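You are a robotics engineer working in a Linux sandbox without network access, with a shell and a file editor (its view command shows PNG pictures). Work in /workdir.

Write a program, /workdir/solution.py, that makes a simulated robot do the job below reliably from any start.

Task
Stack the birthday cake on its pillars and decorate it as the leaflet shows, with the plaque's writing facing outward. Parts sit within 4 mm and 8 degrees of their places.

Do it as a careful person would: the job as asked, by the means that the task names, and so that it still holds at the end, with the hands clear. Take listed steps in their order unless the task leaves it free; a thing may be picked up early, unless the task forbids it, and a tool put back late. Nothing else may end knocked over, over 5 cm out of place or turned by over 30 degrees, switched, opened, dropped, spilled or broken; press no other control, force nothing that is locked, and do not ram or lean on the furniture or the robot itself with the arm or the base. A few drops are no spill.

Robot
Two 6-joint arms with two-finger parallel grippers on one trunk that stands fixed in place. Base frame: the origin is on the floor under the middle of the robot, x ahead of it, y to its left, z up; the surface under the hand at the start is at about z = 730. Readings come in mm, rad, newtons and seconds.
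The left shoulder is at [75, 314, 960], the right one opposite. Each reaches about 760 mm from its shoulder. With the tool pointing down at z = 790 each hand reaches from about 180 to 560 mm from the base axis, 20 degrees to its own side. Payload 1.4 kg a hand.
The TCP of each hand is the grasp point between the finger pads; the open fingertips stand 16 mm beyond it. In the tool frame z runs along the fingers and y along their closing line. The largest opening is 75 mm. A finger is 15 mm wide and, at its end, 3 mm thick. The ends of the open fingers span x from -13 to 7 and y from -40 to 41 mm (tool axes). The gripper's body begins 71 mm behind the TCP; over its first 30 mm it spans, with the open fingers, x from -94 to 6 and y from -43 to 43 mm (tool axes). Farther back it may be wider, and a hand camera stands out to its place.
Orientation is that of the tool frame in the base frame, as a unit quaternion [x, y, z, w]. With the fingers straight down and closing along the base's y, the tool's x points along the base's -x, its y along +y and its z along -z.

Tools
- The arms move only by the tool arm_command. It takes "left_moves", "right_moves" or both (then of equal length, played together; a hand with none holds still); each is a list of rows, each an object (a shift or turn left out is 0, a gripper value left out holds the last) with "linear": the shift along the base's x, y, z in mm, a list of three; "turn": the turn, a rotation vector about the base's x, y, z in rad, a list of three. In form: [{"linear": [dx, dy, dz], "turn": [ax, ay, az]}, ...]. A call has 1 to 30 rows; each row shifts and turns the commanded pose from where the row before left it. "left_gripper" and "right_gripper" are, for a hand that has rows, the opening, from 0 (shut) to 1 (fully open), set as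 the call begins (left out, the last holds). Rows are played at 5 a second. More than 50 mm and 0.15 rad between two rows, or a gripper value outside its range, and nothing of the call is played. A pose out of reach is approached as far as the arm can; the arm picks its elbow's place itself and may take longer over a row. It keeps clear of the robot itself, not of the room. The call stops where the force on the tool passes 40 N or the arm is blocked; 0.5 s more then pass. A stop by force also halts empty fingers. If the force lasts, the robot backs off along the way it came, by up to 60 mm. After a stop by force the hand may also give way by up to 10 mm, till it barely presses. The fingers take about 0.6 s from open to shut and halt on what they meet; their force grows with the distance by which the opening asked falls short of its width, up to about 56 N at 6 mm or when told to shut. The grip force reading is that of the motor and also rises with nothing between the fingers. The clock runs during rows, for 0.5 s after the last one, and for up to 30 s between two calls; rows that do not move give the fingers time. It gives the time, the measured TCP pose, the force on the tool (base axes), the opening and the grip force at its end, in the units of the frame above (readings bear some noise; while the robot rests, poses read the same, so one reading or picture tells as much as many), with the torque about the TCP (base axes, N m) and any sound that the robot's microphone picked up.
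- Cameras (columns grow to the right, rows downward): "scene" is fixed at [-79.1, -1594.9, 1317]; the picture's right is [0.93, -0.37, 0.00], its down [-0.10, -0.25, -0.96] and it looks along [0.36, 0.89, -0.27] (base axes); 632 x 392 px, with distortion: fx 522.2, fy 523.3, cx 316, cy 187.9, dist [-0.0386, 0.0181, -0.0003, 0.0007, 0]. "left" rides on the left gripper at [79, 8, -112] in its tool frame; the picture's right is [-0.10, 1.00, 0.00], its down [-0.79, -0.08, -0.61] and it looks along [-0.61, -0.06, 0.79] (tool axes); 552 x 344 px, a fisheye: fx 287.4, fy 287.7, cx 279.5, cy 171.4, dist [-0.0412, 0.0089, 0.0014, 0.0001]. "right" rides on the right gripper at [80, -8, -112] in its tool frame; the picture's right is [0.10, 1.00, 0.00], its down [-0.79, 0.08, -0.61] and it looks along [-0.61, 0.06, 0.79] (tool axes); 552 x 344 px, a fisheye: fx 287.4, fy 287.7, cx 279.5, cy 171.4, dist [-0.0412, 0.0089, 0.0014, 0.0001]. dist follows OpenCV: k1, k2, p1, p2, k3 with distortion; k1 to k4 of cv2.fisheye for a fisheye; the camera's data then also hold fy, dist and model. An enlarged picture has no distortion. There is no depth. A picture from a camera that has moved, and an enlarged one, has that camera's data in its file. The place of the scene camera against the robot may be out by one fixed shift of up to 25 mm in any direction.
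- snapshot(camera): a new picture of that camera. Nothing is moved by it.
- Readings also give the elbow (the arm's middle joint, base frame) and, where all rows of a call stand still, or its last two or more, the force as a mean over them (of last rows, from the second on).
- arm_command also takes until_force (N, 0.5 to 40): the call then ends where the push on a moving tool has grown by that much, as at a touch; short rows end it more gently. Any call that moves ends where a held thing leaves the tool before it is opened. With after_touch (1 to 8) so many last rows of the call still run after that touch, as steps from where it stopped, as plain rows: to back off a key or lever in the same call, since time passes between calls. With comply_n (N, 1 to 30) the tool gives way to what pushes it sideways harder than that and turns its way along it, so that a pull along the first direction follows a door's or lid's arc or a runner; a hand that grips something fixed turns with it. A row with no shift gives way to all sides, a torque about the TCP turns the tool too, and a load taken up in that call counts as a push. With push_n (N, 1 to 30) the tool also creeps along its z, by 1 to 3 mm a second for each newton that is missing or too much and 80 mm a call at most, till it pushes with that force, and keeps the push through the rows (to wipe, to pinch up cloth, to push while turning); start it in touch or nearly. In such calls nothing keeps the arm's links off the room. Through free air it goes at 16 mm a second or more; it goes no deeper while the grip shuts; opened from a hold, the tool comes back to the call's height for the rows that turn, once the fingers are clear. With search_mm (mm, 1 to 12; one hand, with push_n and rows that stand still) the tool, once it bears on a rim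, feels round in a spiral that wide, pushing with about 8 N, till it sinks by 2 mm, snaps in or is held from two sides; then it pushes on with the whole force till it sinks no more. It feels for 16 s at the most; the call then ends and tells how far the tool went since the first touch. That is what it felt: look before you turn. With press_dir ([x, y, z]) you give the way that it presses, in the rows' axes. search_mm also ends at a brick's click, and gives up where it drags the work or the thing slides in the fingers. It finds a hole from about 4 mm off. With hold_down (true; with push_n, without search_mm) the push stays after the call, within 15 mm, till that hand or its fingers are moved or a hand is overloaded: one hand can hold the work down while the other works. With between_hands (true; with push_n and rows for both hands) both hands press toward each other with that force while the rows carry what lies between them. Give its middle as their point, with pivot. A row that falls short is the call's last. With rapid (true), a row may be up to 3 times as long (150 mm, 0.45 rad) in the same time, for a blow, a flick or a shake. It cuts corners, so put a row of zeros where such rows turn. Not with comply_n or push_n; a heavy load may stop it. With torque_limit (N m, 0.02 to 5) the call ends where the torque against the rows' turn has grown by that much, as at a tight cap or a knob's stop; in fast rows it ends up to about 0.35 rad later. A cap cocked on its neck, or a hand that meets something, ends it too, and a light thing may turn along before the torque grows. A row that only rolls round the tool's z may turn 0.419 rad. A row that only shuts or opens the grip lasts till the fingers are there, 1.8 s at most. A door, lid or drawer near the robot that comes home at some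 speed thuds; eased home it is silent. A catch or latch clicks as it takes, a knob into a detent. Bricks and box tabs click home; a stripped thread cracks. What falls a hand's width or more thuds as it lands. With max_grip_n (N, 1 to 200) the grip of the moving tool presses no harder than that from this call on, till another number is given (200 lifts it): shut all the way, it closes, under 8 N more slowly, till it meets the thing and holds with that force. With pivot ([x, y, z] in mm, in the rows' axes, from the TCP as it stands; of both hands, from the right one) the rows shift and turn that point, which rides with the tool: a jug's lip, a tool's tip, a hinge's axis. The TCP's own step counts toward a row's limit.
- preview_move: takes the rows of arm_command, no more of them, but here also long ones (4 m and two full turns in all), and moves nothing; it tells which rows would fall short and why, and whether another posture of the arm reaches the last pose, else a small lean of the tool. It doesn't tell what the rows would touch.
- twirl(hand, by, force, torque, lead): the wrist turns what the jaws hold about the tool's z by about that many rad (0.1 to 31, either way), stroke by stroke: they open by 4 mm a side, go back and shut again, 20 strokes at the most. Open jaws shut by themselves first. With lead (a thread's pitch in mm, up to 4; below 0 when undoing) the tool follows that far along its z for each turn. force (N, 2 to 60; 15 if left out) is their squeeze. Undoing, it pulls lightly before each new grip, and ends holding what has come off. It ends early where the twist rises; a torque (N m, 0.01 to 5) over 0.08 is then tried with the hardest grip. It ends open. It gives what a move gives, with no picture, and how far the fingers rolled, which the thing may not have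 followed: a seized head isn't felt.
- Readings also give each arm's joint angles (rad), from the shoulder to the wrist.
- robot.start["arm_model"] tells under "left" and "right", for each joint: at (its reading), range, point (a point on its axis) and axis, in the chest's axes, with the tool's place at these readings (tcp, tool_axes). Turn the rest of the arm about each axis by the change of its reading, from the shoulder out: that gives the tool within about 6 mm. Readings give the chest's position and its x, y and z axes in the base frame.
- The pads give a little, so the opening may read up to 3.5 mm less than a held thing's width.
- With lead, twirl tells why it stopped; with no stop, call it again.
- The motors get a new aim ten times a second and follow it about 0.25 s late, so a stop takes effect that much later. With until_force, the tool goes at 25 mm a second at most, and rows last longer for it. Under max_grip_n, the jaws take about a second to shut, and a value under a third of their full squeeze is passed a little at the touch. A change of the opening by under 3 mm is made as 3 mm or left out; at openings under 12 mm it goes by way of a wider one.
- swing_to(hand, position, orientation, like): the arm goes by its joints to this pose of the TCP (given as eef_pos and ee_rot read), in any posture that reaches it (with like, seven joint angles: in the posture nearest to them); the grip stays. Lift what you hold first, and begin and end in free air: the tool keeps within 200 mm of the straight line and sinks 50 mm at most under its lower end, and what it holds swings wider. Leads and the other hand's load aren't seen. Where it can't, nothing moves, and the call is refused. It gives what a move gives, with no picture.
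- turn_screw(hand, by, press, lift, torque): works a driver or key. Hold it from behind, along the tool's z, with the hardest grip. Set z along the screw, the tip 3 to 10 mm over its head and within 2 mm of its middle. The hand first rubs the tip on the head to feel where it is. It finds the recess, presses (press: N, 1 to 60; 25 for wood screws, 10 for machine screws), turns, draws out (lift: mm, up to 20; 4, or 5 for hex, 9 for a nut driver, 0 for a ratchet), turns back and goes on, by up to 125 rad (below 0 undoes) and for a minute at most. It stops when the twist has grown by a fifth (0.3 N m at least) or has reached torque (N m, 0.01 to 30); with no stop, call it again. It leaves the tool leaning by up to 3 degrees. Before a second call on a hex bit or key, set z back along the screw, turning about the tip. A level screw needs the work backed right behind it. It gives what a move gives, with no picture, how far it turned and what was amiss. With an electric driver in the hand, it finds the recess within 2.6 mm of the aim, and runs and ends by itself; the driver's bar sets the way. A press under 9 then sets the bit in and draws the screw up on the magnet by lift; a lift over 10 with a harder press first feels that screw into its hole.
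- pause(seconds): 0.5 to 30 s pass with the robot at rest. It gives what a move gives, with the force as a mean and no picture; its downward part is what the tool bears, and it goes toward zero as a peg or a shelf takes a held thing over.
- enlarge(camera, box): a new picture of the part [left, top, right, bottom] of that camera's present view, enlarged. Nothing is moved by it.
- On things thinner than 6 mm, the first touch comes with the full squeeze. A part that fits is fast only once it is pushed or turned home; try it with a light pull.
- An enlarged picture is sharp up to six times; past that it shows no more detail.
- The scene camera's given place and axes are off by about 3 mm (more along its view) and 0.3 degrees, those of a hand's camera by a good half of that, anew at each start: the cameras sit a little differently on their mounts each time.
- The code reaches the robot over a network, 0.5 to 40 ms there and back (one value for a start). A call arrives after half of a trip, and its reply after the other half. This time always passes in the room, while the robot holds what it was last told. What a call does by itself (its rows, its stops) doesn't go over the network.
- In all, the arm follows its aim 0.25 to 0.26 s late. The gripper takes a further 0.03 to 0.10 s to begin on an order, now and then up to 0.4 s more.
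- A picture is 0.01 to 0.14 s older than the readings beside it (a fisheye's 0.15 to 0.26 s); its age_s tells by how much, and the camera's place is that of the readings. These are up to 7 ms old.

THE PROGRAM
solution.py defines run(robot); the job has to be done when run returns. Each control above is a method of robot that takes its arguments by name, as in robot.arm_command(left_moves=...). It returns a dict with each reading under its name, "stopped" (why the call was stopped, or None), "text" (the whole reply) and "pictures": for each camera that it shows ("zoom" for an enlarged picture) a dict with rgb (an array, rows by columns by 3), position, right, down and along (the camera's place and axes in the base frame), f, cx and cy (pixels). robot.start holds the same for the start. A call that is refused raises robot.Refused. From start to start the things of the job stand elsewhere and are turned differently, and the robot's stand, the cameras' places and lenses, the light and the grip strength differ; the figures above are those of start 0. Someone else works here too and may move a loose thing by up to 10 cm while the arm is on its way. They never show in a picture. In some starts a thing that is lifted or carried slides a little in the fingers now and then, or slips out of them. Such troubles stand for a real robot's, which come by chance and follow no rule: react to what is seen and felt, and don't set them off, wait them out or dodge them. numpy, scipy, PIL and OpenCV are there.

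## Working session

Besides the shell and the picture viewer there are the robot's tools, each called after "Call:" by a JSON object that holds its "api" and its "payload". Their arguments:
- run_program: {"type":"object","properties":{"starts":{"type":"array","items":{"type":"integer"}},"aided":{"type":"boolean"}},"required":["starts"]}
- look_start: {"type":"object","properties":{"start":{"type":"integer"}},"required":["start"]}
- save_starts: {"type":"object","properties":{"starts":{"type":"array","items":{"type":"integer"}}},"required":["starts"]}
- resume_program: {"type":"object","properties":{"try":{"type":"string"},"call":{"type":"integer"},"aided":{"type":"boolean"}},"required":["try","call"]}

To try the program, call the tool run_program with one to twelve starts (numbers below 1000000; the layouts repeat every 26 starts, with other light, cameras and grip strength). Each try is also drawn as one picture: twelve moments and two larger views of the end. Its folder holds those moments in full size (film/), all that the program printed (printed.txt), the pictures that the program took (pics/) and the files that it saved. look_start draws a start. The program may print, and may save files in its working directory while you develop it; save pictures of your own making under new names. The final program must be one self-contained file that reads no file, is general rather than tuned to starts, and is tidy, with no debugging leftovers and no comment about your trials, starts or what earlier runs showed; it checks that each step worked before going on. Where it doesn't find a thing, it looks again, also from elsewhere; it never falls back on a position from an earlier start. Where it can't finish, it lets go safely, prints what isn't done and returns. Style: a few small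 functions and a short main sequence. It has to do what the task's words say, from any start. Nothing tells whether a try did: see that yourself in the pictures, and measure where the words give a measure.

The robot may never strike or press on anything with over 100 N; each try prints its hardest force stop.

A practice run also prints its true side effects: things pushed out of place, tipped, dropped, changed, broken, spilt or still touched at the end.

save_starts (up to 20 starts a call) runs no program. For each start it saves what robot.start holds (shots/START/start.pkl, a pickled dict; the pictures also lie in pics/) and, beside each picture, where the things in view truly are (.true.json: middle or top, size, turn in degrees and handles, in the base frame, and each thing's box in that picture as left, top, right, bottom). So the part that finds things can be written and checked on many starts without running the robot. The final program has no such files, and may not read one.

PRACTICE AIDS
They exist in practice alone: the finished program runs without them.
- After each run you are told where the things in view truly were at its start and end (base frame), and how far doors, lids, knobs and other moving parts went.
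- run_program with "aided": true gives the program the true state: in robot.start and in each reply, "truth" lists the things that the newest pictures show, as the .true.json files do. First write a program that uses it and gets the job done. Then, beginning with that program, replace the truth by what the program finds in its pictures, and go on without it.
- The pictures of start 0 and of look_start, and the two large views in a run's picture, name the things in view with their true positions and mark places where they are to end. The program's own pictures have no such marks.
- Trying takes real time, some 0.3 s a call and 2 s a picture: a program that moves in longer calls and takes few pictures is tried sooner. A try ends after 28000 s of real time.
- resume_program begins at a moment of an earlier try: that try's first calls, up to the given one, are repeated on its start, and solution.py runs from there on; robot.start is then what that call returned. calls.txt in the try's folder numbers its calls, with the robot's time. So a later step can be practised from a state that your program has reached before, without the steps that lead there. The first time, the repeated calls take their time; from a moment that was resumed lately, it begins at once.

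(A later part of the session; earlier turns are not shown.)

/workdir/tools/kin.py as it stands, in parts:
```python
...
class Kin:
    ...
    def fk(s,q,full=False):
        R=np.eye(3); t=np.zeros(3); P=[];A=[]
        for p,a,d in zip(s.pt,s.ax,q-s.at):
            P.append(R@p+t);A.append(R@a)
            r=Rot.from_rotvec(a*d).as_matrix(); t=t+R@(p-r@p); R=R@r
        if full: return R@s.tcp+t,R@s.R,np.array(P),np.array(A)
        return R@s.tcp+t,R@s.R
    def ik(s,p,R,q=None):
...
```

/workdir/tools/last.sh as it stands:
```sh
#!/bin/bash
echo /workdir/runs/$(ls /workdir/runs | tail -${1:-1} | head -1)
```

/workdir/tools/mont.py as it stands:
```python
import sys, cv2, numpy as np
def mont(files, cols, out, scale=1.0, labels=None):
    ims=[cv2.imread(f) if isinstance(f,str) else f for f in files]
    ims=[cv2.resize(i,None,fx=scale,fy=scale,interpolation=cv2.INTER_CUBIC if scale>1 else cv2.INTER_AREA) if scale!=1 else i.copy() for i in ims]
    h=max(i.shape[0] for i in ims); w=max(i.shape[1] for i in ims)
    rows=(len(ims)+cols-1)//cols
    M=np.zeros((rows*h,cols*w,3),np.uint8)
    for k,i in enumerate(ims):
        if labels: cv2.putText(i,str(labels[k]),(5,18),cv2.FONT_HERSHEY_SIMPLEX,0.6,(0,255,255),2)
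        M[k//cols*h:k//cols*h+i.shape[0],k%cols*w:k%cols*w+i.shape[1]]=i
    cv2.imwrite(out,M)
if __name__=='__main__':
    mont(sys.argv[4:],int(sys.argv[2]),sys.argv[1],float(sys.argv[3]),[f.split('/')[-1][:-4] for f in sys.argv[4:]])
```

View /workdir/view/m1.png

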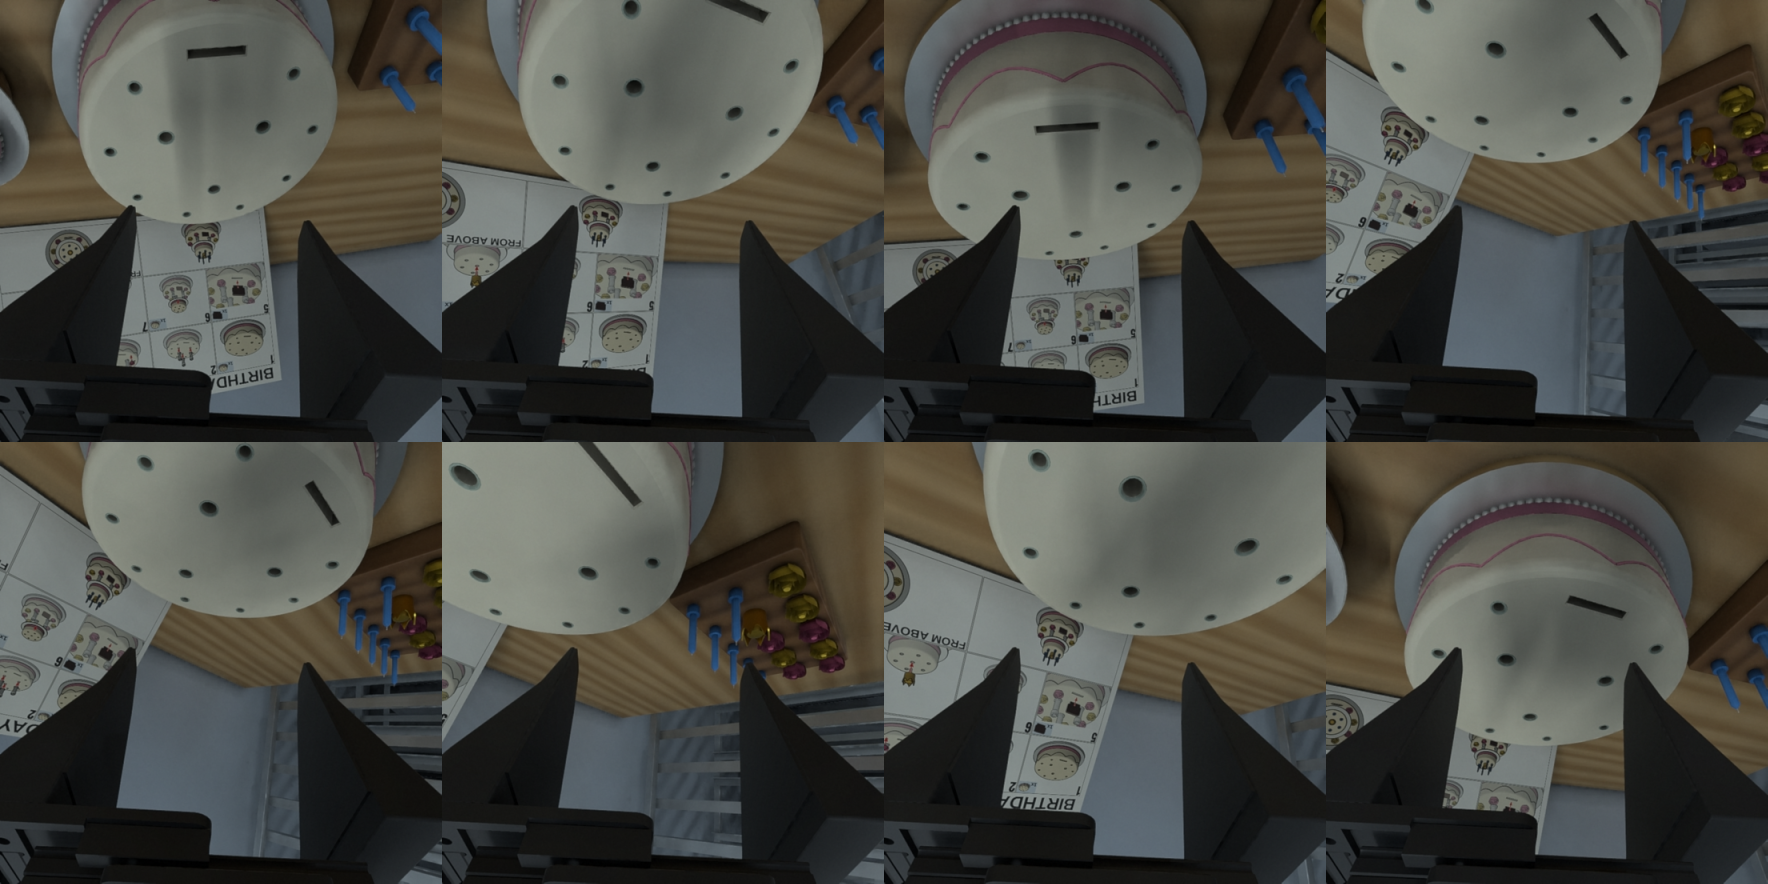

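```bash
cd /workdir; cat > tools/vis.py <<'E'
import numpy as np, cv2
from scipy.spatial.transform import Rotation as Rot
from scipy import ndimage
class Cam:
    def __init__(s,pic):
        s.rgb=pic['rgb']; s.f=np.array([pic['f'],pic.get('fy',pic['f'])]); s.c=np.array([pic['cx'],pic['cy']],float)
        s.model=pic.get('model'); s.k=pic.get('dist')
        s.R=Rot.from_matrix(np.array([pic['right'],pic['down'],pic['along']]).T).as_matrix(); s.p=np.array(pic['position'],float)
    def pix(s,X):
        X=np.asarray(X,float)
        if s.model=='fisheye':
            r=np.hypot(X[...,0],X[...,1])+1e-9; t=np.arctan2(r,X[...,2]); t2=t*t; k=s.k
            xy=X[...,:2]*(t*(1+t2*(k[0]+t2*(k[1]+t2*(k[2]+t2*k[3]))))/r)[...,None]
        else:
            xy=X[...,:2]/np.maximum(X[...,2:],1e-3)
            if s.model=='radial':
                k=s.k; r2=(xy**2).sum(-1); x,y=xy[...,0],xy[...,1]; g=1+r2*(k[0]+r2*(k[1]+r2*k[4]))
                xy=np.stack([x*g+2*k[2]*x*y+k[3]*(r2+2*x*x),y*g+k[2]*(r2+2*y*y)+2*k[3]*x*y],-1)
        return xy*s.f+s.c
    def proj(s,P): return s.pix((np.asarray(P)-s.p)@s.R)
    def ray(s,uv):
        xy=(np.asarray(uv,float)-s.c)/s.f
        if s.model=='fisheye':
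            d=np.linalg.norm(xy,axis=-1)+1e-9; t=d.copy(); k=s.k
            for _ in range(8):
                t2=t*t; t=d/(1+t2*(k[0]+t2*(k[1]+t2*(k[2]+t2*k[3]))))
            return np.concatenate([xy*(np.sin(t)/d)[...,None],np.cos(t)[...,None]],-1)
        v=np.concatenate([xy,np.ones(xy.shape[:-1]+(1,))],-1); return v/np.linalg.norm(v,axis=-1,keepdims=True)
    def onz(s,uv,z):
        d=s.ray(uv)@s.R.T; return s.p+d*((z-s.p[2])/d[...,2])[...,None]
    def rect(s,c,z,half,res):
        g=np.arange(-half,half,res); X,Y=np.meshgrid(c[0]+g,c[1]-g); uv=s.proj(np.stack([X,Y,np.full_like(X,z)],-1)).astype(np.float32)
        return cv2.remap(s.rgb,uv[...,0],uv[...,1],cv2.INTER_CUBIC)
def blobs(cam,size=25):
    g=cv2.GaussianBlur(cam.rgb.astype(np.float32).sum(2)/3,(0,0),0.7)
    bg=cv2.morphologyEx(g,cv2.MORPH_CLOSE,cv2.getStructuringElement(cv2.MORPH_ELLIPSE,(size,size)))
    m=(g<0.82*bg)&(bg>60)
    n,lab,st,cen=cv2.connectedComponentsWithStats(m.astype(np.uint8))
    return np.array([[*cen[i],st[i,4]] for i in range(1,n) if st[i,4]>8 and st[i,4]>0.5*st[i,2]*st[i,3]])
E
python3 - <<'E'
import sys,pickle,numpy as np,cv2
sys.path.insert(0,'tools')
from mont import mont
from vis import *
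np.set_printoptions(precision=1,suppress=True,linewidth=200)
start,log=pickle.load(open('runs/008_start2/log.pkl','rb'))
P=[e for e in log if e['tag']=='pic']
ims=[]
for e in P[16:17]+P[23:24]+P[0:2]:
    c=Cam(e['pics'][1]); ims.append(c.rect([587,-20],820,150,0.7)[:,:,::-1]*2)
    B=blobs(c); X=c.onz(B[:,:2],820)-[587,-20,820]; k=np.hypot(X[:,0],X[:,1])<125
    X=X[k]; print(np.c_[np.hypot(X[:,0],X[:,1]),np.degrees(np.arctan2(X[:,1],X[:,0])),B[k,2]].tolist().__repr__()[:0], X[:,:2].round().tolist())
mont(ims,4,'view/m1.png')
E
```

```text
 [[-96.0, -13.0], [-79.0, 46.0], [-73.0, -72.0], [-33.0, 31.0], [-27.0, 78.0], [-28.0, -54.0], [-16.0, -103.0], [34.0, 68.0], [41.0, 92.0], [43.0, -10.0], [46.0, -90.0], [57.0, -109.0], [77.0, 22.0], [83.0, -41.0]]
 [[-72.0, -66.0], [-81.0, 52.0], [-13.0, -97.0], [-26.0, -47.0], [-34.0, 37.0], [44.0, -2.0], [33.0, 75.0], [85.0, -32.0], [78.0, 30.0]]
 [[-59.0, 41.0], [-7.0, 19.0], [79.0, -35.0], [-9.0, -76.0], [-62.0, -90.0]]
 [[-5.0, 26.0], [83.0, -25.0], [-3.0, -69.0], [-56.0, -86.0]]
```

View /workdir/view/m1.png

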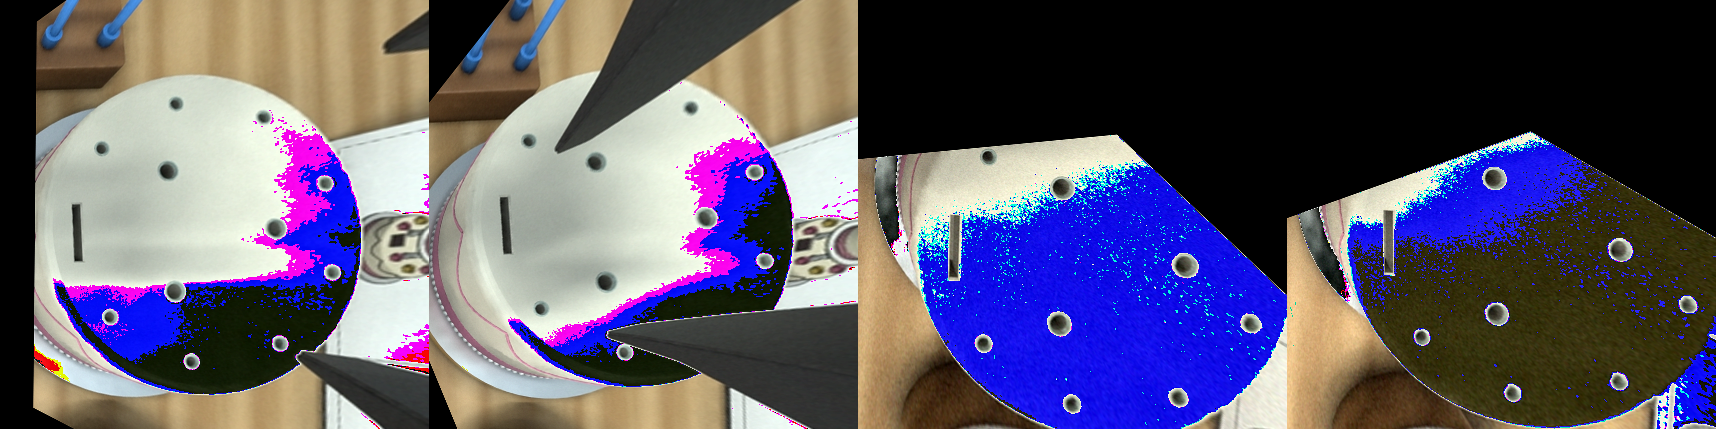

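```bash
cd /workdir; cat >> tools/vis.py <<'E'
def circle(c,r,n=24,a0=0,a1=2*np.pi):
    a=np.linspace(a0,a1,n,endpoint=False); N=np.c_[np.cos(a),np.sin(a),0*a]
    return np.asarray(c,float)+r*N,N
def edges(cam,img,X,N,reach,pol=1,n=21):
    """X,N in camera frame; returns offset (mm along N) and strength"""
    s=np.linspace(-reach,reach,n); uv=cam.pix(X[:,None]+N[:,None]*s[None,:,None])
    v=ndimage.map_coordinates(img,[uv[...,1],uv[...,0]],order=1,cval=np.nan)
    g=(v[:,2:]-v[:,:-2])/(v[:,2:]+v[:,:-2]+10); g=g*pol if pol else np.abs(g)
    g=np.nan_to_num(g,nan=-1); i=g[:,1:-1].argmax(1)+1; k=np.arange(len(X))
    a,b,c=g[k,i-1],g[k,i],g[k,i+1]; ok=(b>=a)&(b>=c)&(b>0.004)
    d=s[i+1]+np.where(ok,0.5*(a-c)/(a-2*b+c-1e-9),0)*(s[1]-s[0])
    return d,np.where(ok,b,0)
E
cat > tools/ba.py <<'E'
import sys,pickle,numpy as np,cv2
sys.path.insert(0,'tools')
from mont import mont
from vis import *
from scipy.optimize import least_squares
np.set_printoptions(precision=2,suppress=True,linewidth=200)
start,log=pickle.load(open('runs/008_start2/log.pkl','rb'))
P=[e for e in log if e['tag']=='pic']
def pat(Rr=94,Rp=50):
    a=np.radians(np.r_[20+40*np.arange(-4,4),0,120,240]); r=np.r_[[Rr]*8,[Rp]*3]
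    return np.c_[r*np.cos(a),r*np.sin(a),0*a]
M=pat(); C=np.array([587,-20,820.]); RC=Rot.from_euler('z',1,degrees=True).as_matrix()
def solve(c,X,uv,R,t):
    f=lambda x:(c.pix(Rot.from_rotvec(x[:3]).apply(X)+x[3:])-uv).ravel()
    r=least_squares(f,np.r_[Rot.from_matrix(R).as_rotvec(),t]); return r.x,r.fun
obs=[]
for e in P:
  for pic in e['pics']:
    c=Cam(pic); B=blobs(c,25 if c.model else 35)
    R=c.R.T@RC; t=c.R.T@(C-c.p); best=(0,)
    X=c.onz(B[:,:2],820)[:,:2]-C[:2]; k=np.hypot(*X.T)<150; B=B[k]; X=X[k]; Z=X[:,0]+1j*X[:,1]; W=M[:,0]+1j*M[:,1]
    for i in range(len(Z)):
     for j in range(i):
      for a in range(11):
       for b in range(11):
        if a==b: continue
        s=(Z[i]-Z[j])/(W[a]-W[b])
        if abs(s-1)>0.2: continue
        o=Z[i]-s*W[a]
        if abs(o)>45: continue
        D=np.abs((s*W+o)[:,None]-Z); sc=np.maximum(0,1-(D.min(1)/7)**2).sum()
        if sc>best[0]: best=(sc,D.min(1)<7,D.argmin(1))
    if best[0]<4.5: print('fail',e['side'],best[0]); continue
    idx=np.where(best[1])[0]; uv=B[best[2][idx],:2]
    x,res=solve(c,M[idx],uv,R,t)
    k=np.abs(res.reshape(-1,2)).max(1)<2.5; idx=idx[k]; uv=uv[k]
    if len(idx)<5: continue
    x,res=solve(c,M[idx],uv,R,t)
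    obs.append(dict(e=e,c=c,idx=idx,uv=uv,x=x)); 
def f(p):
    Mx=pat(94,p[0]); out=[]
    for o in obs:
        o['x'],r=solve(o['c'],Mx[o['idx']],o['uv'],Rot.from_rotvec(o['x'][:3]).as_matrix(),o['x'][3:]); out.append(r); o['res']=r
    return np.concatenate(out)
r=least_squares(f,[50.],diff_step=1e-3); print('Rp',r.x,'rms',r.fun.std(), len(obs))
# board radius and hole profile
ims=[]
for o in obs[::5]:
    c=o['c']; R=Rot.from_rotvec(o['x'][:3]).as_matrix(); t=o['x'][3:]
    c2=Cam(o['e']['pics'][0 if c.model else 1]); c2.R=R.T; c2.p=-R.T@t
    ims.append((255*(c2.rect([0,0],0,130,0.6)[:,:,::-1]/255.)**0.7).astype(np.uint8))
mont(ims[:8],4,'view/m1.png')
pickle.dump((start,obs,r.x[0]),open('view/obs.pkl','wb'))
for o in obs:
    c=o['c']; R=Rot.from_rotvec(o['x'][:3]).as_matrix(); t=o['x'][3:]
    Rt=RC@R.T; pt=C-Rt@t
    print(o['e']['side'][0],c.model,len(o['idx']),round(o['res'].std(),2),pt-c.p,np.degrees(Rot.from_matrix(Rt@c.R.T).as_rotvec()))
E
python3 tools/ba.py | awk 'NR<45'
```

```text
fail left 3.6275895247662886
fail left 3.319865943698125
fail left 3.2490459448607547
fail left 2.8208300990147963
fail left 2.665117330446493
fail left 4.20514407571694
fail left 4.497879377355856
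fail left 2.925488998615906
fail left 4.398915555613218
fail left 4.136747622380344
Rp [50.03] rms 0.23262714473356325 54
l fisheye 8 0.06 [-2.8   5.7  -3.61] [0.96 3.13 3.07]
l None 7 0.07 [-3.14  4.9  -3.37] [1.16 3.16 3.11]
l fisheye 9 0.09 [ 0.25  5.84 -3.44] [1.06 2.95 1.1 ]
l None 6 0.05 [-0.11  4.9  -3.1 ] [1.23 3.01 1.13]
l fisheye 6 0.11 [-3.01  2.87 -2.47] [1.53 3.17 2.39]
l fisheye 7 0.1 [-1.14 -0.23  1.63] [0.45 2.81 2.28]
l None 7 0.08 [-1.35 -0.69  1.58] [0.42 2.98 2.35]
l fisheye 7 0.1 [-3.84  0.99 -0.49] [0.35 3.36 2.77]
l None 7 0.07 [-4.33  0.32  0.15] [0.54 3.42 2.76]
l fisheye 7 0.13 [-2.18  1.25  0.83] [0.76 2.76 3.  ]
l None 7 0.55 [-4.33  2.15  3.26] [1.19 2.94 3.22]
l fisheye 7 0.14 [-3.72  8.47 -4.35] [1.63 3.49 3.02]
l None 7 0.09 [-3.39  0.6  -0.09] [0.7  3.13 2.51]
l fisheye 7 0.1 [-1.55  9.36 -2.88] [1.81 2.57 3.44]
l fisheye 7 0.08 [-2.36 -1.04 -2.33] [-0.47  3.32  1.8 ]
l None 5 0.06 [-1.64 -1.56 -1.73] [-0.37  3.58  1.69]
l fisheye 7 0.43 [-4.28  3.6  -2.28] [0.42 3.44 2.62]
l None 6 0.24 [-4.6   2.89 -3.61] [0.34 3.28 2.75]
l fisheye 5 0.1 [-4.    4.69 -2.54] [0.49 3.18 2.65]
l None 5 0.14 [-3.46  4.85 -2.02] [0.59 3.49 2.51]
l fisheye 7 0.15 [-0.3  -1.8  -6.98] [-1.03  0.21  1.46]
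l None 6 0.08 [-1.69 -0.71 -8.67] [-0.82  0.83  1.74]
r fisheye 11 0.09 [-0.4   0.95 -0.21] [ 2.59 -0.66 -0.2 ]
r None 11 0.12 [ 0.24 -0.15  0.21] [ 2.67 -0.44 -0.13]
r fisheye 10 0.07 [-1.71 -0.44 -1.97] [ 2.56 -0.39 -0.51]
r None 11 0.09 [-2.    0.23 -1.41] [ 2.35 -0.35 -0.7 ]
r fisheye 10 0.1 [ 0.41 -1.41 -0.76] [2.5  0.33 0.02]
r None 10 0.08 [ 0.88 -0.99 -0.46] [ 2.42  0.38 -0.19]
r fisheye 9 0.17 [-2.56  2.34 -1.42] [ 2.54 -0.27 -0.27]
r None 10 0.2 [-2.23  2.06 -1.01] [ 2.48 -0.16 -0.32]
r fisheye 9 0.17 [-1.57  1.04 -2.05] [ 2.96 -0.19  0.17]
r None 11 0.1 [-1.8   1.74 -1.46] [ 2.7  -0.22  0.01]
r fisheye 9 0.09 [-0.81  1.17 -2.84] [ 2.65  0.03 -0.29]
```

View /workdir/view/m1.png

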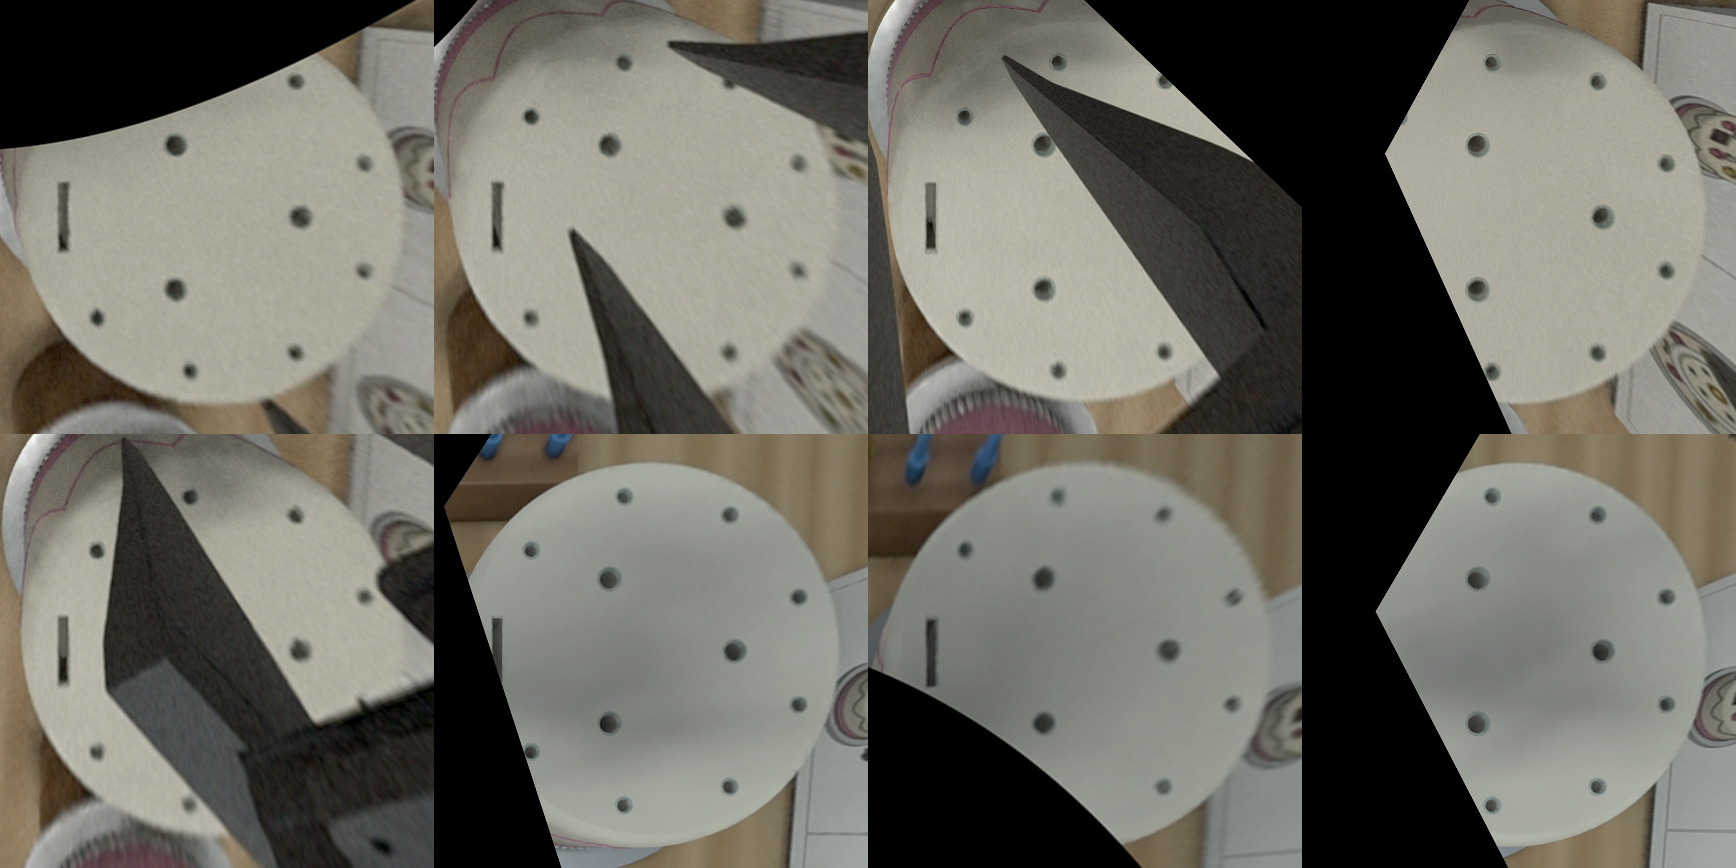

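```bash
cd /workdir; cat > tools/errm.py <<'E'
import sys,pickle,numpy as np,cv2
sys.path.insert(0,'tools')
from vis import *; from kin import *
from scipy.optimize import least_squares
np.set_printoptions(precision=1,suppress=True,linewidth=200)
start,obs,_=pickle.load(open('view/obs.pkl','rb'))
_,log=pickle.load(open('runs/008_start2/log.pkl','rb'))
C=np.array([587,-20,820.]); RC=Rot.from_euler('z',1,degrees=True).as_matrix()
for side in ('left','right'):
    k=Kin(start,side); O=[o for o in obs if o['e']['side']==side and o['res'].std()<0.2 and len(o['idx'])>=6]
    prev={}; ql=None
    for e in log:
        if e['side']!=side or e['tag']=='pic': continue
        q=np.array(e['r'][side+'_joint angles'])[[0,1,3,4,5,6]]
        if ql is not None: prev[e['r']['clock']]=np.sign(q-ql)
        ql=q
    for o in O:
        r=o['e']['r']; p=np.array(r[side+'_eef_pos']); Rt=Rot.from_quat(r[side+'_ee_rot']).as_matrix()
        q=np.array(r[side+'_joint angles'])[[0,1,3,4,5,6]]; o['q']=k.ik(p,Rt,q)[0]; p,Rt=k.fk(o['q'])
        o['mt']=Rt.T@(o['c'].p-p); o['mR']=Rt.T@o['c'].R; o['s']=prev[r['clock']]
        _,_,P,A=k.fk(o['q'],True); com=[(P[1]+P[2])/2,(P[2]+P[3])/2,P[4],(P[5]+p-45*Rt[:,0])/2]; ms=[1.2,1.0,.5,.7]; first=[1,2,3,5]
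        o['g']=np.array([sum(np.cross(c-P[j],[0,0,-9.81*m])@A[j] for c,m,f in zip(com,ms,first) if f>=j) for j in range(6)])/1000
    mt=np.mean([o['mt'] for o in O],0); mR=Rot.from_matrix([o['mR'] for o in O]).mean().as_matrix()
    print(side,mt,np.std([o['mt'] for o in O],0),mR.T.round(3).tolist())
    for mode in ('off','off+g','off+g+back'):
        def res(x,show=False):
            out=[]
            for o in O:
                q=o['q']+x[:6]/1000
                if 'g' in mode: q=q+x[12:18]*o['g']/1000
                if 'back' in mode: q=q+x[18:24]*o['s']/1000
                p,R=k.fk(q); pc=p+R@(mt+x[6:9]); Rc=R@mR@Rot.from_rotvec(x[9:12]/1000).as_matrix()
                Ro=Rot.from_rotvec(o['x'][:3]).as_matrix(); Rtrue=RC@Ro.T; pt=C-Rtrue@o['x'][3:]
                tcp=mR.T@(-mt)
                out.append(np.r_[pt+Rtrue@tcp-pc-Rc@tcp,150*Rot.from_matrix(Rtrue@Rc.T).as_rotvec()])
            if show: return np.array(out)
            return np.r_[np.ravel(out),x[:6]/40,x[6:9]/1.5,x[9:12]/3,x[12:18]/20,x[18:]/10]
        r=least_squares(res,np.zeros(24)); print(mode,r.x[:6],r.x[6:12],r.x[12:18],r.x[18:],'res',res(r.x,True).std(0))
    print(np.c_[res(r.x,True)][::2])
E
python3 tools/errm.py
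```

```text
left [  79.4    7.1 -112.4] [0.3 0.2 0.2] [[-0.097, 0.995, 0.0], [-0.788, -0.077, -0.611], [-0.608, -0.059, 0.792]]
off [-13.5  26.6  -1.1   6.5   1.   36. ] [-3.3 -1.2 -6.5  3.4 -6.3 -4.5] [0. 0. 0. 0. 0. 0.] [0. 0. 0. 0. 0. 0.] res [1.2 2.7 1.5 1.5 1.6 1.9]
off+g [-19.4  51.9 -41.2   1.2  -3.1  31. ] [-2.8 -4.1 -2.4 -0.  -7.7 -3.7] [ 0.  -2.   2.6 40.3 40.9  0.2] [0. 0. 0. 0. 0. 0.] res [1.3 2.3 1.2 0.8 1.4 1.8]
off+g+back [-19.2  44.5 -37.1   5.7  -2.3  32.6] [-3.2 -3.2 -1.9 -0.8 -6.8 -3.6] [-0.  -1.6  2.9 34.7 33.7  0.3] [-4.4  0.5  1.2 -1.9 -3.  -8.2] res [0.9 1.3 1.2 0.9 1.3 1.2]
[[ 0.6  0.6  0.   0.  -0.1 -0.5]
 [-0.4  0.  -0.4  0.1 -0.7 -2.8]
 [ 0.9  1.1 -1.1  0.8  0.7  1.3]
 [-0.6 -0.2  1.4  0.4  1.2  0.9]
 [-0.1 -0.9  1.3 -0.2  1.  -0. ]
 [-0.2  0.2 -1.9  0.3  1.1 -0.6]
 [ 0.2  2.9 -0.4  2.4  1.6  0. ]
 [ 2.6 -2.4  0.  -1.1 -3.3 -1.6]]
right [  78.7   -7.6 -111.9] [0.2 0.2 0.2] [[0.097, 0.995, -0.002], [-0.787, 0.076, -0.612], [-0.609, 0.061, 0.791]]
off [ -8.5 -14.2  24.5 -28.7 -36.5  16.6] [ 0.5 -0.2  1.  -5.9 -1.5 -1. ] [0. 0. 0. 0. 0. 0.] [0. 0. 0. 0. 0. 0.] res [0.8 1.2 1.3 0.5 0.7 0.9]
off+g [ -9.4 -29.6  84.7 -39.7 -37.   16.1] [ 0.7  0.1  2.2 -5.6 -1.5 -1.1] [  0.    1.3 -11.8  15.2   4.5  -0.2] [0. 0. 0. 0. 0. 0.] res [0.8 1.1 0.7 0.5 0.7 0.9]
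off+g+back [ -9.5 -38.2  55.1 -31.8 -34.4  16.6] [ 0.6  0.1  2.2 -4.6 -0.7 -0.5] [  0.    2.1  -5.5   4.3 -11.2  -0.1] [-1.4 -2.2 -1.8 -2.7 -3.5 -3.9] res [0.6 0.9 0.5 0.5 0.5 0.5]
[[ 0.1  0.4  0.1 -0.2 -0.8 -0.1]
 [-0.3 -0.8 -0.3  0.5 -0.7  0.5]
 [-0.5 -0.2 -0.9  0.3  0.5  0.9]
 [-0.3  1.1  1.   0.2 -0.2 -0.1]
 [-0.5  1.1 -0.4  0.5  0.1  0.7]
 [-0.1  0.9 -0.5 -0.4 -0.3 -0.5]
 [-0.9 -0.8 -0.1  1.  -0.8  0.2]
 [ 1.  -1.2 -0.2  0.3 -0.4 -0.4]
 [ 0.2 -1.5 -0.1 -0.2 -0.3 -0.6]
 [-0.8 -1.  -0.6 -0.6  0.7  0. ]
 [-0.1  1.3  0.3 -0.2  0.1  0.6]
 [-1.5  0.6  1.3  1.  -1.8  0. ]
 [-0.9 -0.9 -0.4 -0.1 -0.2 -0.6]
 [ 1.1  0.7  0.3  0.4  0.1  0.5]
 [-0.1  0.2 -0.6 -0.2 -0.5 -0.6]]
```

```bash
cd /workdir
mkdir -p src; cat > src/core.py <<'E'
import cv2
import numpy as np
from scipy import ndimage
from scipy.spatial.transform import Rotation

TABLE = 730.0
UP = np.array([0.0, 0.0, 1.0])


def rot(vector):
    return cv2.Rodrigues(np.asarray(vector, float))[0]


def rotvec(R):
    return Rotation.from_matrix(R).as_rotvec()


def frame(p=(0, 0, 0), R=np.eye(3)):
    T = np.eye(4)
    T[:3, :3], T[:3, 3] = R, p
    return T


def apply(T, X):
    return np.asarray(X, float) @ T[:3, :3].T + T[:3, 3]


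inv = np.linalg.inv


def pointing(azimuth, pitch, roll=0.0):
    """Tool axes: fingers pitched up from straight down toward the azimuth (degrees)."""
    return Rotation.from_euler("ZYZ", [azimuth, 180 - pitch, roll], degrees=True).as_matrix()


def raised(T, height):
    return frame(UP * height) @ T


def between(A, B, s):
    return frame(A[:3, 3] + s * (B[:3, 3] - A[:3, 3]), rot(s * rotvec(B[:3, :3] @ A[:3, :3].T)) @ A[:3, :3])


def gap(A, B):
    return np.linalg.norm(A[:3, 3] - B[:3, 3]), np.linalg.norm(rotvec(A[:3, :3] @ B[:3, :3].T))


class Trouble(Exception):
    pass


class Belief:
    """Kalman state shared by the arms' joint errors and the places of the things."""

    def __init__(self):
        self.x, self.P = np.zeros(0), np.zeros((0, 0))

    def add(self, sigma):
        n, old = len(sigma), len(self.x)
        self.x, self.P = np.r_[self.x, np.zeros(n)], np.pad(self.P, (0, n))
        index = np.arange(old, old + n)
        self.reset(index, 0, sigma)
        return index

    def reset(self, index, value, sigma):
        self.x[index], self.P[index], self.P[:, index] = value, 0, 0
        self.P[index, index] = np.square(sigma)

    def fade(self, index, keep, sigma):
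        self.x[index] *= keep
        self.P[index] *= keep[:, None]
        self.P[:, index] *= keep
        self.P[index, index] += (1 - keep ** 2) * np.square(sigma)


class Arm:
    DRIFT = np.array([4, 4, 5, 7, 7, 8]) / 1000

    def __init__(self, robot, side, belief):
        self.robot, self.side, self.belief = robot, side, belief
        model, used = robot.start["arm_model"][side], [0, 1, 3, 4, 5, 6]
        chest = np.array(robot.start["chest position"])
        self.zero, self.range = np.array(model["at"])[used], np.array(model["range"])[used]
        self.points, axes = np.array(model["point"])[used] + chest, np.array(model["axis"])[used]
        self.axes = axes / np.linalg.norm(axes, axis=1)[:, None]
        self.rest = frame(model["tcp"] + chest, Rotation.from_matrix(np.array(model["tool_axes"]).T).as_matrix())
        self.offset, self.drift = belief.add([0.025] * 6), belief.add(self.DRIFT)
        self.lag = np.outer([-1, 1], [9, 22, 17, 17, 14, 17]) / 1000
        self.mount = np.zeros(3)
        self.q = self.zero
        self.read(robot.start)
        self.synchronise()

    def chain(self, q):
        R, t, points, axes = np.eye(3), np.zeros(3), [], []
        for point, axis, angle in zip(self.points, self.axes, q - self.zero):
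            points.append(R @ point + t)
            axes.append(R @ axis)
            turn = rot(axis * angle)
            t, R = t + R @ (point - turn @ point), R @ turn
        T = frame(t, R) @ self.rest
        return T, np.r_[np.cross(axes, T[:3, 3] - points).T, np.transpose(axes)]

    def fk(self, q):
        return self.chain(q)[0]

    def ik(self, T, q):
        weight = np.array([1, 1, 1, 200, 200, 200])
        for _ in range(40):
            now, J = self.chain(q)
            error, J = weight * np.r_[T[:3, 3] - now[:3, 3], rotvec(T[:3, :3] @ now[:3, :3].T)], weight[:, None] * J
            if np.linalg.norm(error) < 0.02:
                return q
            step = np.linalg.solve(J.T @ J + 10 * np.eye(6), J.T @ error)
            q = q + step * min(1, 0.4 / np.abs(step).max())
            q[2] = max(q[2], 0.3)
        return None

    def read(self, reply):
        get = lambda key: reply[f"{self.side}_{key}"]
        q = np.array(get("joint angles"))[[0, 1, 3, 4, 5, 6]]
        finer = self.ik(frame(get("eef_pos"), Rotation.from_quat(get("ee_rot")).as_matrix()), q)
        q = q if finer is None else finer
        self.belief.fade(self.drift, np.exp(-np.abs(q - self.q) / 0.15), self.DRIFT)
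        self.q, self.width, self.force = q, get("gripper_width"), np.array(get("wrist_force"))
        self.reply = reply

    def error(self, x=None):
        x = self.belief.x if x is None else x
        return x[self.offset] + x[self.drift]

    def tool(self):
        return self.fk(self.q + self.error())

    def synchronise(self):
        T = self.fk(self.q)
        self.command = self.q.copy()
        self.read(self.robot.swing_to(hand=self.side, position=T[:3, 3].tolist(),
                                      orientation=Rotation.from_matrix(T[:3, :3]).as_quat().tolist()))

    def send(self, commands, **options):
        rows, last = [], self.fk(self.command)
        for q in commands:
            T = self.fk(q)
            shift, turn = T[:3, 3] - last[:3, 3], rotvec(T[:3, :3] @ last[:3, :3].T)
            n = int(max(np.linalg.norm(shift) / 49, np.linalg.norm(turn) / 0.145)) + 1
            rows += [{"linear": (shift / n).tolist(), "turn": (turn / n).tolist()}] * n
            last = T
        self.command = np.array(commands[-1])
        for start in range(0, len(rows), 30):
            reply = self.robot.arm_command(**{f"{self.side}_moves": rows[start:start + 30]}, **options)
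            self.read(reply)
            if reply["stopped"] or "out of reach" in reply["text"]:
                print("DEBUG stop", reply["text"][-600:])
                self.synchronise()
                raise Trouble(f"the {self.side} arm was stopped")

    def joints(self, T, seed=None):
        q = self.ik(T, (self.q if seed is None else seed) + self.error())
        if q is None:
            return None
        q = q - self.error()
        return q if np.all((q > self.range[:, 0] + 0.04) & (q < self.range[:, 1] - 0.04)) else None

    def follow(self, path, share=1.0, **options):
        commands, last, lag = [], self.q, self.command - self.q
        for q in path:
            step = q - last
            wanted = self.lag.mean(0) + share * np.sign(step) * (self.lag[1] - self.lag[0]) / 2
            behind = (np.abs(step) > 4e-4) & (np.sign(step) * (wanted - lag) > 0)
            new = np.where(behind, wanted, lag)
            if np.abs(new - lag).max() > 0.008:
                commands.append(last + new)
            commands.append(q + new)
            last, lag = q, new
        start = self.q
        self.send(commands + commands[-1:], **options)
        tail = self.q - (path[-3] if len(path) > 2 else start)
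        for j in np.flatnonzero((np.abs(tail) > 0.006) & (np.sign(tail) == np.sign(step))):
            side = int(tail[j] > 0)
            self.lag[side, j] += 0.3 * np.clip(self.command[j] - self.q[j] - self.lag[side, j], -0.01, 0.01)

    def move(self, *poses, step=30.0, **options):
        path, T, q = [], self.tool(), self.q
        for goal in poses:
            distance, angle = gap(T, goal)
            n = int(max(distance / step, angle / 0.1)) + 1
            shares = np.arange(1, n + 1) / n
            if goal is poses[-1] and n > 1:
                shares = np.r_[shares[:-1], 1 - 0.4 / n, 1 - 0.1 / n, 1]
            for s in shares:
                q = self.joints(between(T, goal, s), q)
                if q is None:
                    raise Trouble(f"the {self.side} arm cannot reach")
                path.append(q)
            T = goal
        self.follow(path, **options)

    def settle(self, T, tolerance=0.6, tries=6):
        goal = self.joints(T)
        for k in range(tries):
            distance, angle = gap(self.tool(), T)
            if distance < tolerance and angle < 0.012:
                break
            self.follow([goal], share=0.8 + 0.07 * k)
        return k, distance

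    def grip(self, width, **options):
        self.send([self.command] * 4, **{f"{self.side}_gripper": min(width / 75, 1.0)}, **options)

    def look(self, box=None):
        if box is None:
            return View(self.robot.snapshot(camera=self.side)["pictures"][self.side], self)
        return View(self.robot.enlarge(camera=self.side, box=[int(round(v)) for v in box])["pictures"]["zoom"], self)


class View:
    def __init__(self, picture, arm):
        self.arm, self.q, self.width = arm, arm.q, arm.width
        self.rgb = cv2.GaussianBlur(picture["rgb"].astype(np.float32), (0, 0), 0.7)
        self.f = np.array([picture["f"], picture.get("fy", picture["f"])])
        self.c = np.array([picture["cx"], picture["cy"]])
        self.dist = picture.get("dist")
        axes = Rotation.from_matrix(np.array([picture[k] for k in ("right", "down", "along")]).T).as_matrix()
        self.on_tool = frame(arm.mount) @ inv(arm.fk(arm.q)) @ frame(picture["position"], axes)
        self.picture = picture

    def pose(self, x=None):
        return self.arm.fk(self.q + self.arm.error(x)) @ self.on_tool

    def bend(self, angle):
        return np.polyval([*self.dist[::-1], 1], angle ** 2)

    def pixels(self, X):
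        if self.dist is None:
            return X[..., :2] / np.maximum(X[..., 2:], 1) * self.f + self.c
        r = np.linalg.norm(X[..., :2], axis=-1, keepdims=True) + 1e-9
        angle = np.arctan2(r, X[..., 2:])
        return X[..., :2] / r * angle * self.bend(angle) * self.f + self.c

    def rays(self, uv):
        xy = (np.asarray(uv, float) - self.c) / self.f
        r = np.linalg.norm(xy, axis=-1, keepdims=True) + 1e-9
        angle = np.arctan(r) if self.dist is None else r
        for _ in range(0 if self.dist is None else 6):
            angle = r / self.bend(angle)
        return np.concatenate([xy / r * np.sin(angle), np.cos(angle)], -1)

    def project(self, X):
        return self.pixels(apply(inv(self.pose()), X))

    def ground(self, uv, z):
        T = self.pose()
        rays = self.rays(uv) @ T[:3, :3].T
        return T[:3, 3] + rays * (z - T[2, 3]) / np.minimum(rays[..., 2:], -1e-3)
E
cat > src/exp.py <<'E'
import pickle
def run(robot):
    np.set_printoptions(precision=1,suppress=True,linewidth=200)
    B=Belief(); arms={s:Arm(robot,s,B) for s in ('left','right')}; log=[]
    c=np.array([t['centre'] for t in robot.start['truth'] if t['name']=='large cake tier'][0])
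    def rec(a,tag,box):
        v=a.look(box); log.append(dict(side=a.side,tag=tag,q=a.q,cmd=a.command,pic=v.picture,width=a.width,force=a.force))
    arms['right'].move(frame([300,-420,980],pointing(0,0)))
    for side,a in arms.items():
        sg=1 if side=='left' else -1
        rec(a,'tips',[190,60,370,200])
        az=-sg*35
        T=frame(c+[10,sg*0,150],pointing(az,38))
        a.move(frame([380,sg*200,960],pointing(az/2,20)),T); print('move err',gap(a.tool(),T),a.settle(T), a.lag*1000)
        rec(a,'raw',None)
        box=[150,0,410,200]
        tang=np.array([-np.sin(np.radians(az)),np.cos(np.radians(az)),0]); rad=np.cross(tang,UP)
        for name,d in (('tang',tang),('rad',rad),('up',UP)):
            for s in (3,6,5,4,3,2,0,-2,-1,0,1,2):
                G=frame(d*s)@T; r=a.settle(G,0.4,8); print(name,s,r[0],round(r[1],2),end=' | ')
                rec(a,(name,s),box)
            print()
        for k in range(4):
            a.settle(T); e=[]
            for s in (-8,-16,-24,-16,-8,0,8,16):
                G=raised(T,s); a.move(G,step=4); e.append((a.tool()[:3,3]-G[:3,3])@np.c_[rad,tang,UP])
            print(np.array(e).round(1).tolist())
        a.move(frame([380,sg*200,960],pointing(az/2,20)),frame([300,sg*420,980],pointing(0,0)))
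    pickle.dump((robot.start,log),open('log.pkl','wb'))
E
cat src/core.py src/exp.py > solution.py
```

```text
(no output)
```

Call:
{"api": "run_program", "payload": {"starts": [4], "aided": true}}

```text
start 4: the program crashed; ended at 3 s after 4 calls; force stops 0; side effects: none; picture: runs/009_start4/film.png
truly, at the start (base frame, mm): large cake tier middle [604.0, -46.0, 775.0], turned -89.0 degrees; small cake tier middle [551.0, -301.0, 807.0], turned -90.0 degrees; pink sugar rose middle [410.0, 340.0, 760.0], turned -72.0 degrees; yellow sugar rose middle [425.0, 290.0, 760.0], turned -72.0 degrees; pink sugar rose middle [441.0, 241.0, 760.0], turned -72.0 degrees; yellow sugar rose middle [457.0, 191.0, 760.0], turned -72.0 degrees; yellow sugar rose middle [473.0, 142.0, 760.0], turned -72.0 degrees; pink sugar rose middle [458.0, 356.0, 760.0], turned -72.0 degrees; yellow sugar rose middle [474.0, 306.0, 760.0], turned -72.0 degrees; pink sugar rose middle [490.0, 257.0, 760.0], turned -72.0 degrees; gold crown middle [506.0, 207.0, 765.0], turned -72.0 degrees; blue candle middle [522.0, 158.0, 782.0], turned -72.0 degrees; blue candle middle [507.0, 371.0, 782.0], turned -72.0 degrees; blue candle middle [523.0, 322.0, 782.0], turned -72.0 degrees; blue candle middle [539.0, 272.0, 782.0], turned -72.0 degrees; blue candle middle [554.0, 223.0, 782.0], turned -72.0 degrees
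truly, at the end (base frame, mm): large cake tier middle [604.0, -46.0, 775.0], turned -89.0 degrees; small cake tier middle [551.0, -301.0, 807.0], turned -90.0 degrees; pink sugar rose middle [410.0, 340.0, 760.0], turned -72.0 degrees; yellow sugar rose middle [425.0, 290.0, 760.0], turned -72.0 degrees; pink sugar rose middle [441.0, 241.0, 760.0], turned -72.0 degrees; yellow sugar rose middle [457.0, 191.0, 760.0], turned -72.0 degrees; yellow sugar rose middle [473.0, 142.0, 760.0], turned -72.0 degrees; pink sugar rose middle [458.0, 356.0, 760.0], turned -72.0 degrees; yellow sugar rose middle [474.0, 306.0, 760.0], turned -72.0 degrees; pink sugar rose middle [490.0, 257.0, 760.0], turned -72.0 degrees; gold crown middle [506.0, 207.0, 765.0], turned -72.0 degrees; blue candle middle [522.0, 158.0, 782.0], turned -72.0 degrees; blue candle middle [507.0, 371.0, 782.0], turned -72.0 degrees; blue candle middle [523.0, 322.0, 782.0], turned -72.0 degrees; blue candle middle [539.0, 272.0, 782.0], turned -72.0 degrees; blue candle middle [554.0, 223.0, 782.0], turned -72.0 degrees
Traceback (most recent call last):
  File "solution.py", line 269, in run
    a.move(frame([380,sg*200,960],pointing(az/2,20)),T); print('move err',gap(a.tool(),T),a.settle(T), a.lag*1000)
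    ~~~~~~^^^^^^^^^^^^^^^^^^^^^^^^^^^^^^^^^^^^^^^^^^^^^
  File "solution.py", line 194, in move
    raise Trouble(f"the {self.side} arm cannot reach")
<run_path>.Trouble: the left arm cannot reach
```

```bash
cd /workdir; L=$(tools/last.sh); head -9 $L/printed.txt
```

```text
Traceback (most recent call last):
  File "solution.py", line 269, in run
    a.move(frame([380,sg*200,960],pointing(az/2,20)),T); print('move err',gap(a.tool(),T),a.settle(T), a.lag*1000)
    ~~~~~~^^^^^^^^^^^^^^^^^^^^^^^^^^^^^^^^^^^^^^^^^^^^^
  File "solution.py", line 194, in move
```

```bash
cd /workdir; sed -i 's/c+\[10,sg\*0,150\]/c+[-60,sg*(45 if sg>0 else 15),135]/' src/exp.py; cat src/core.py src/exp.py > solution.py
```

```text
(no output)
```

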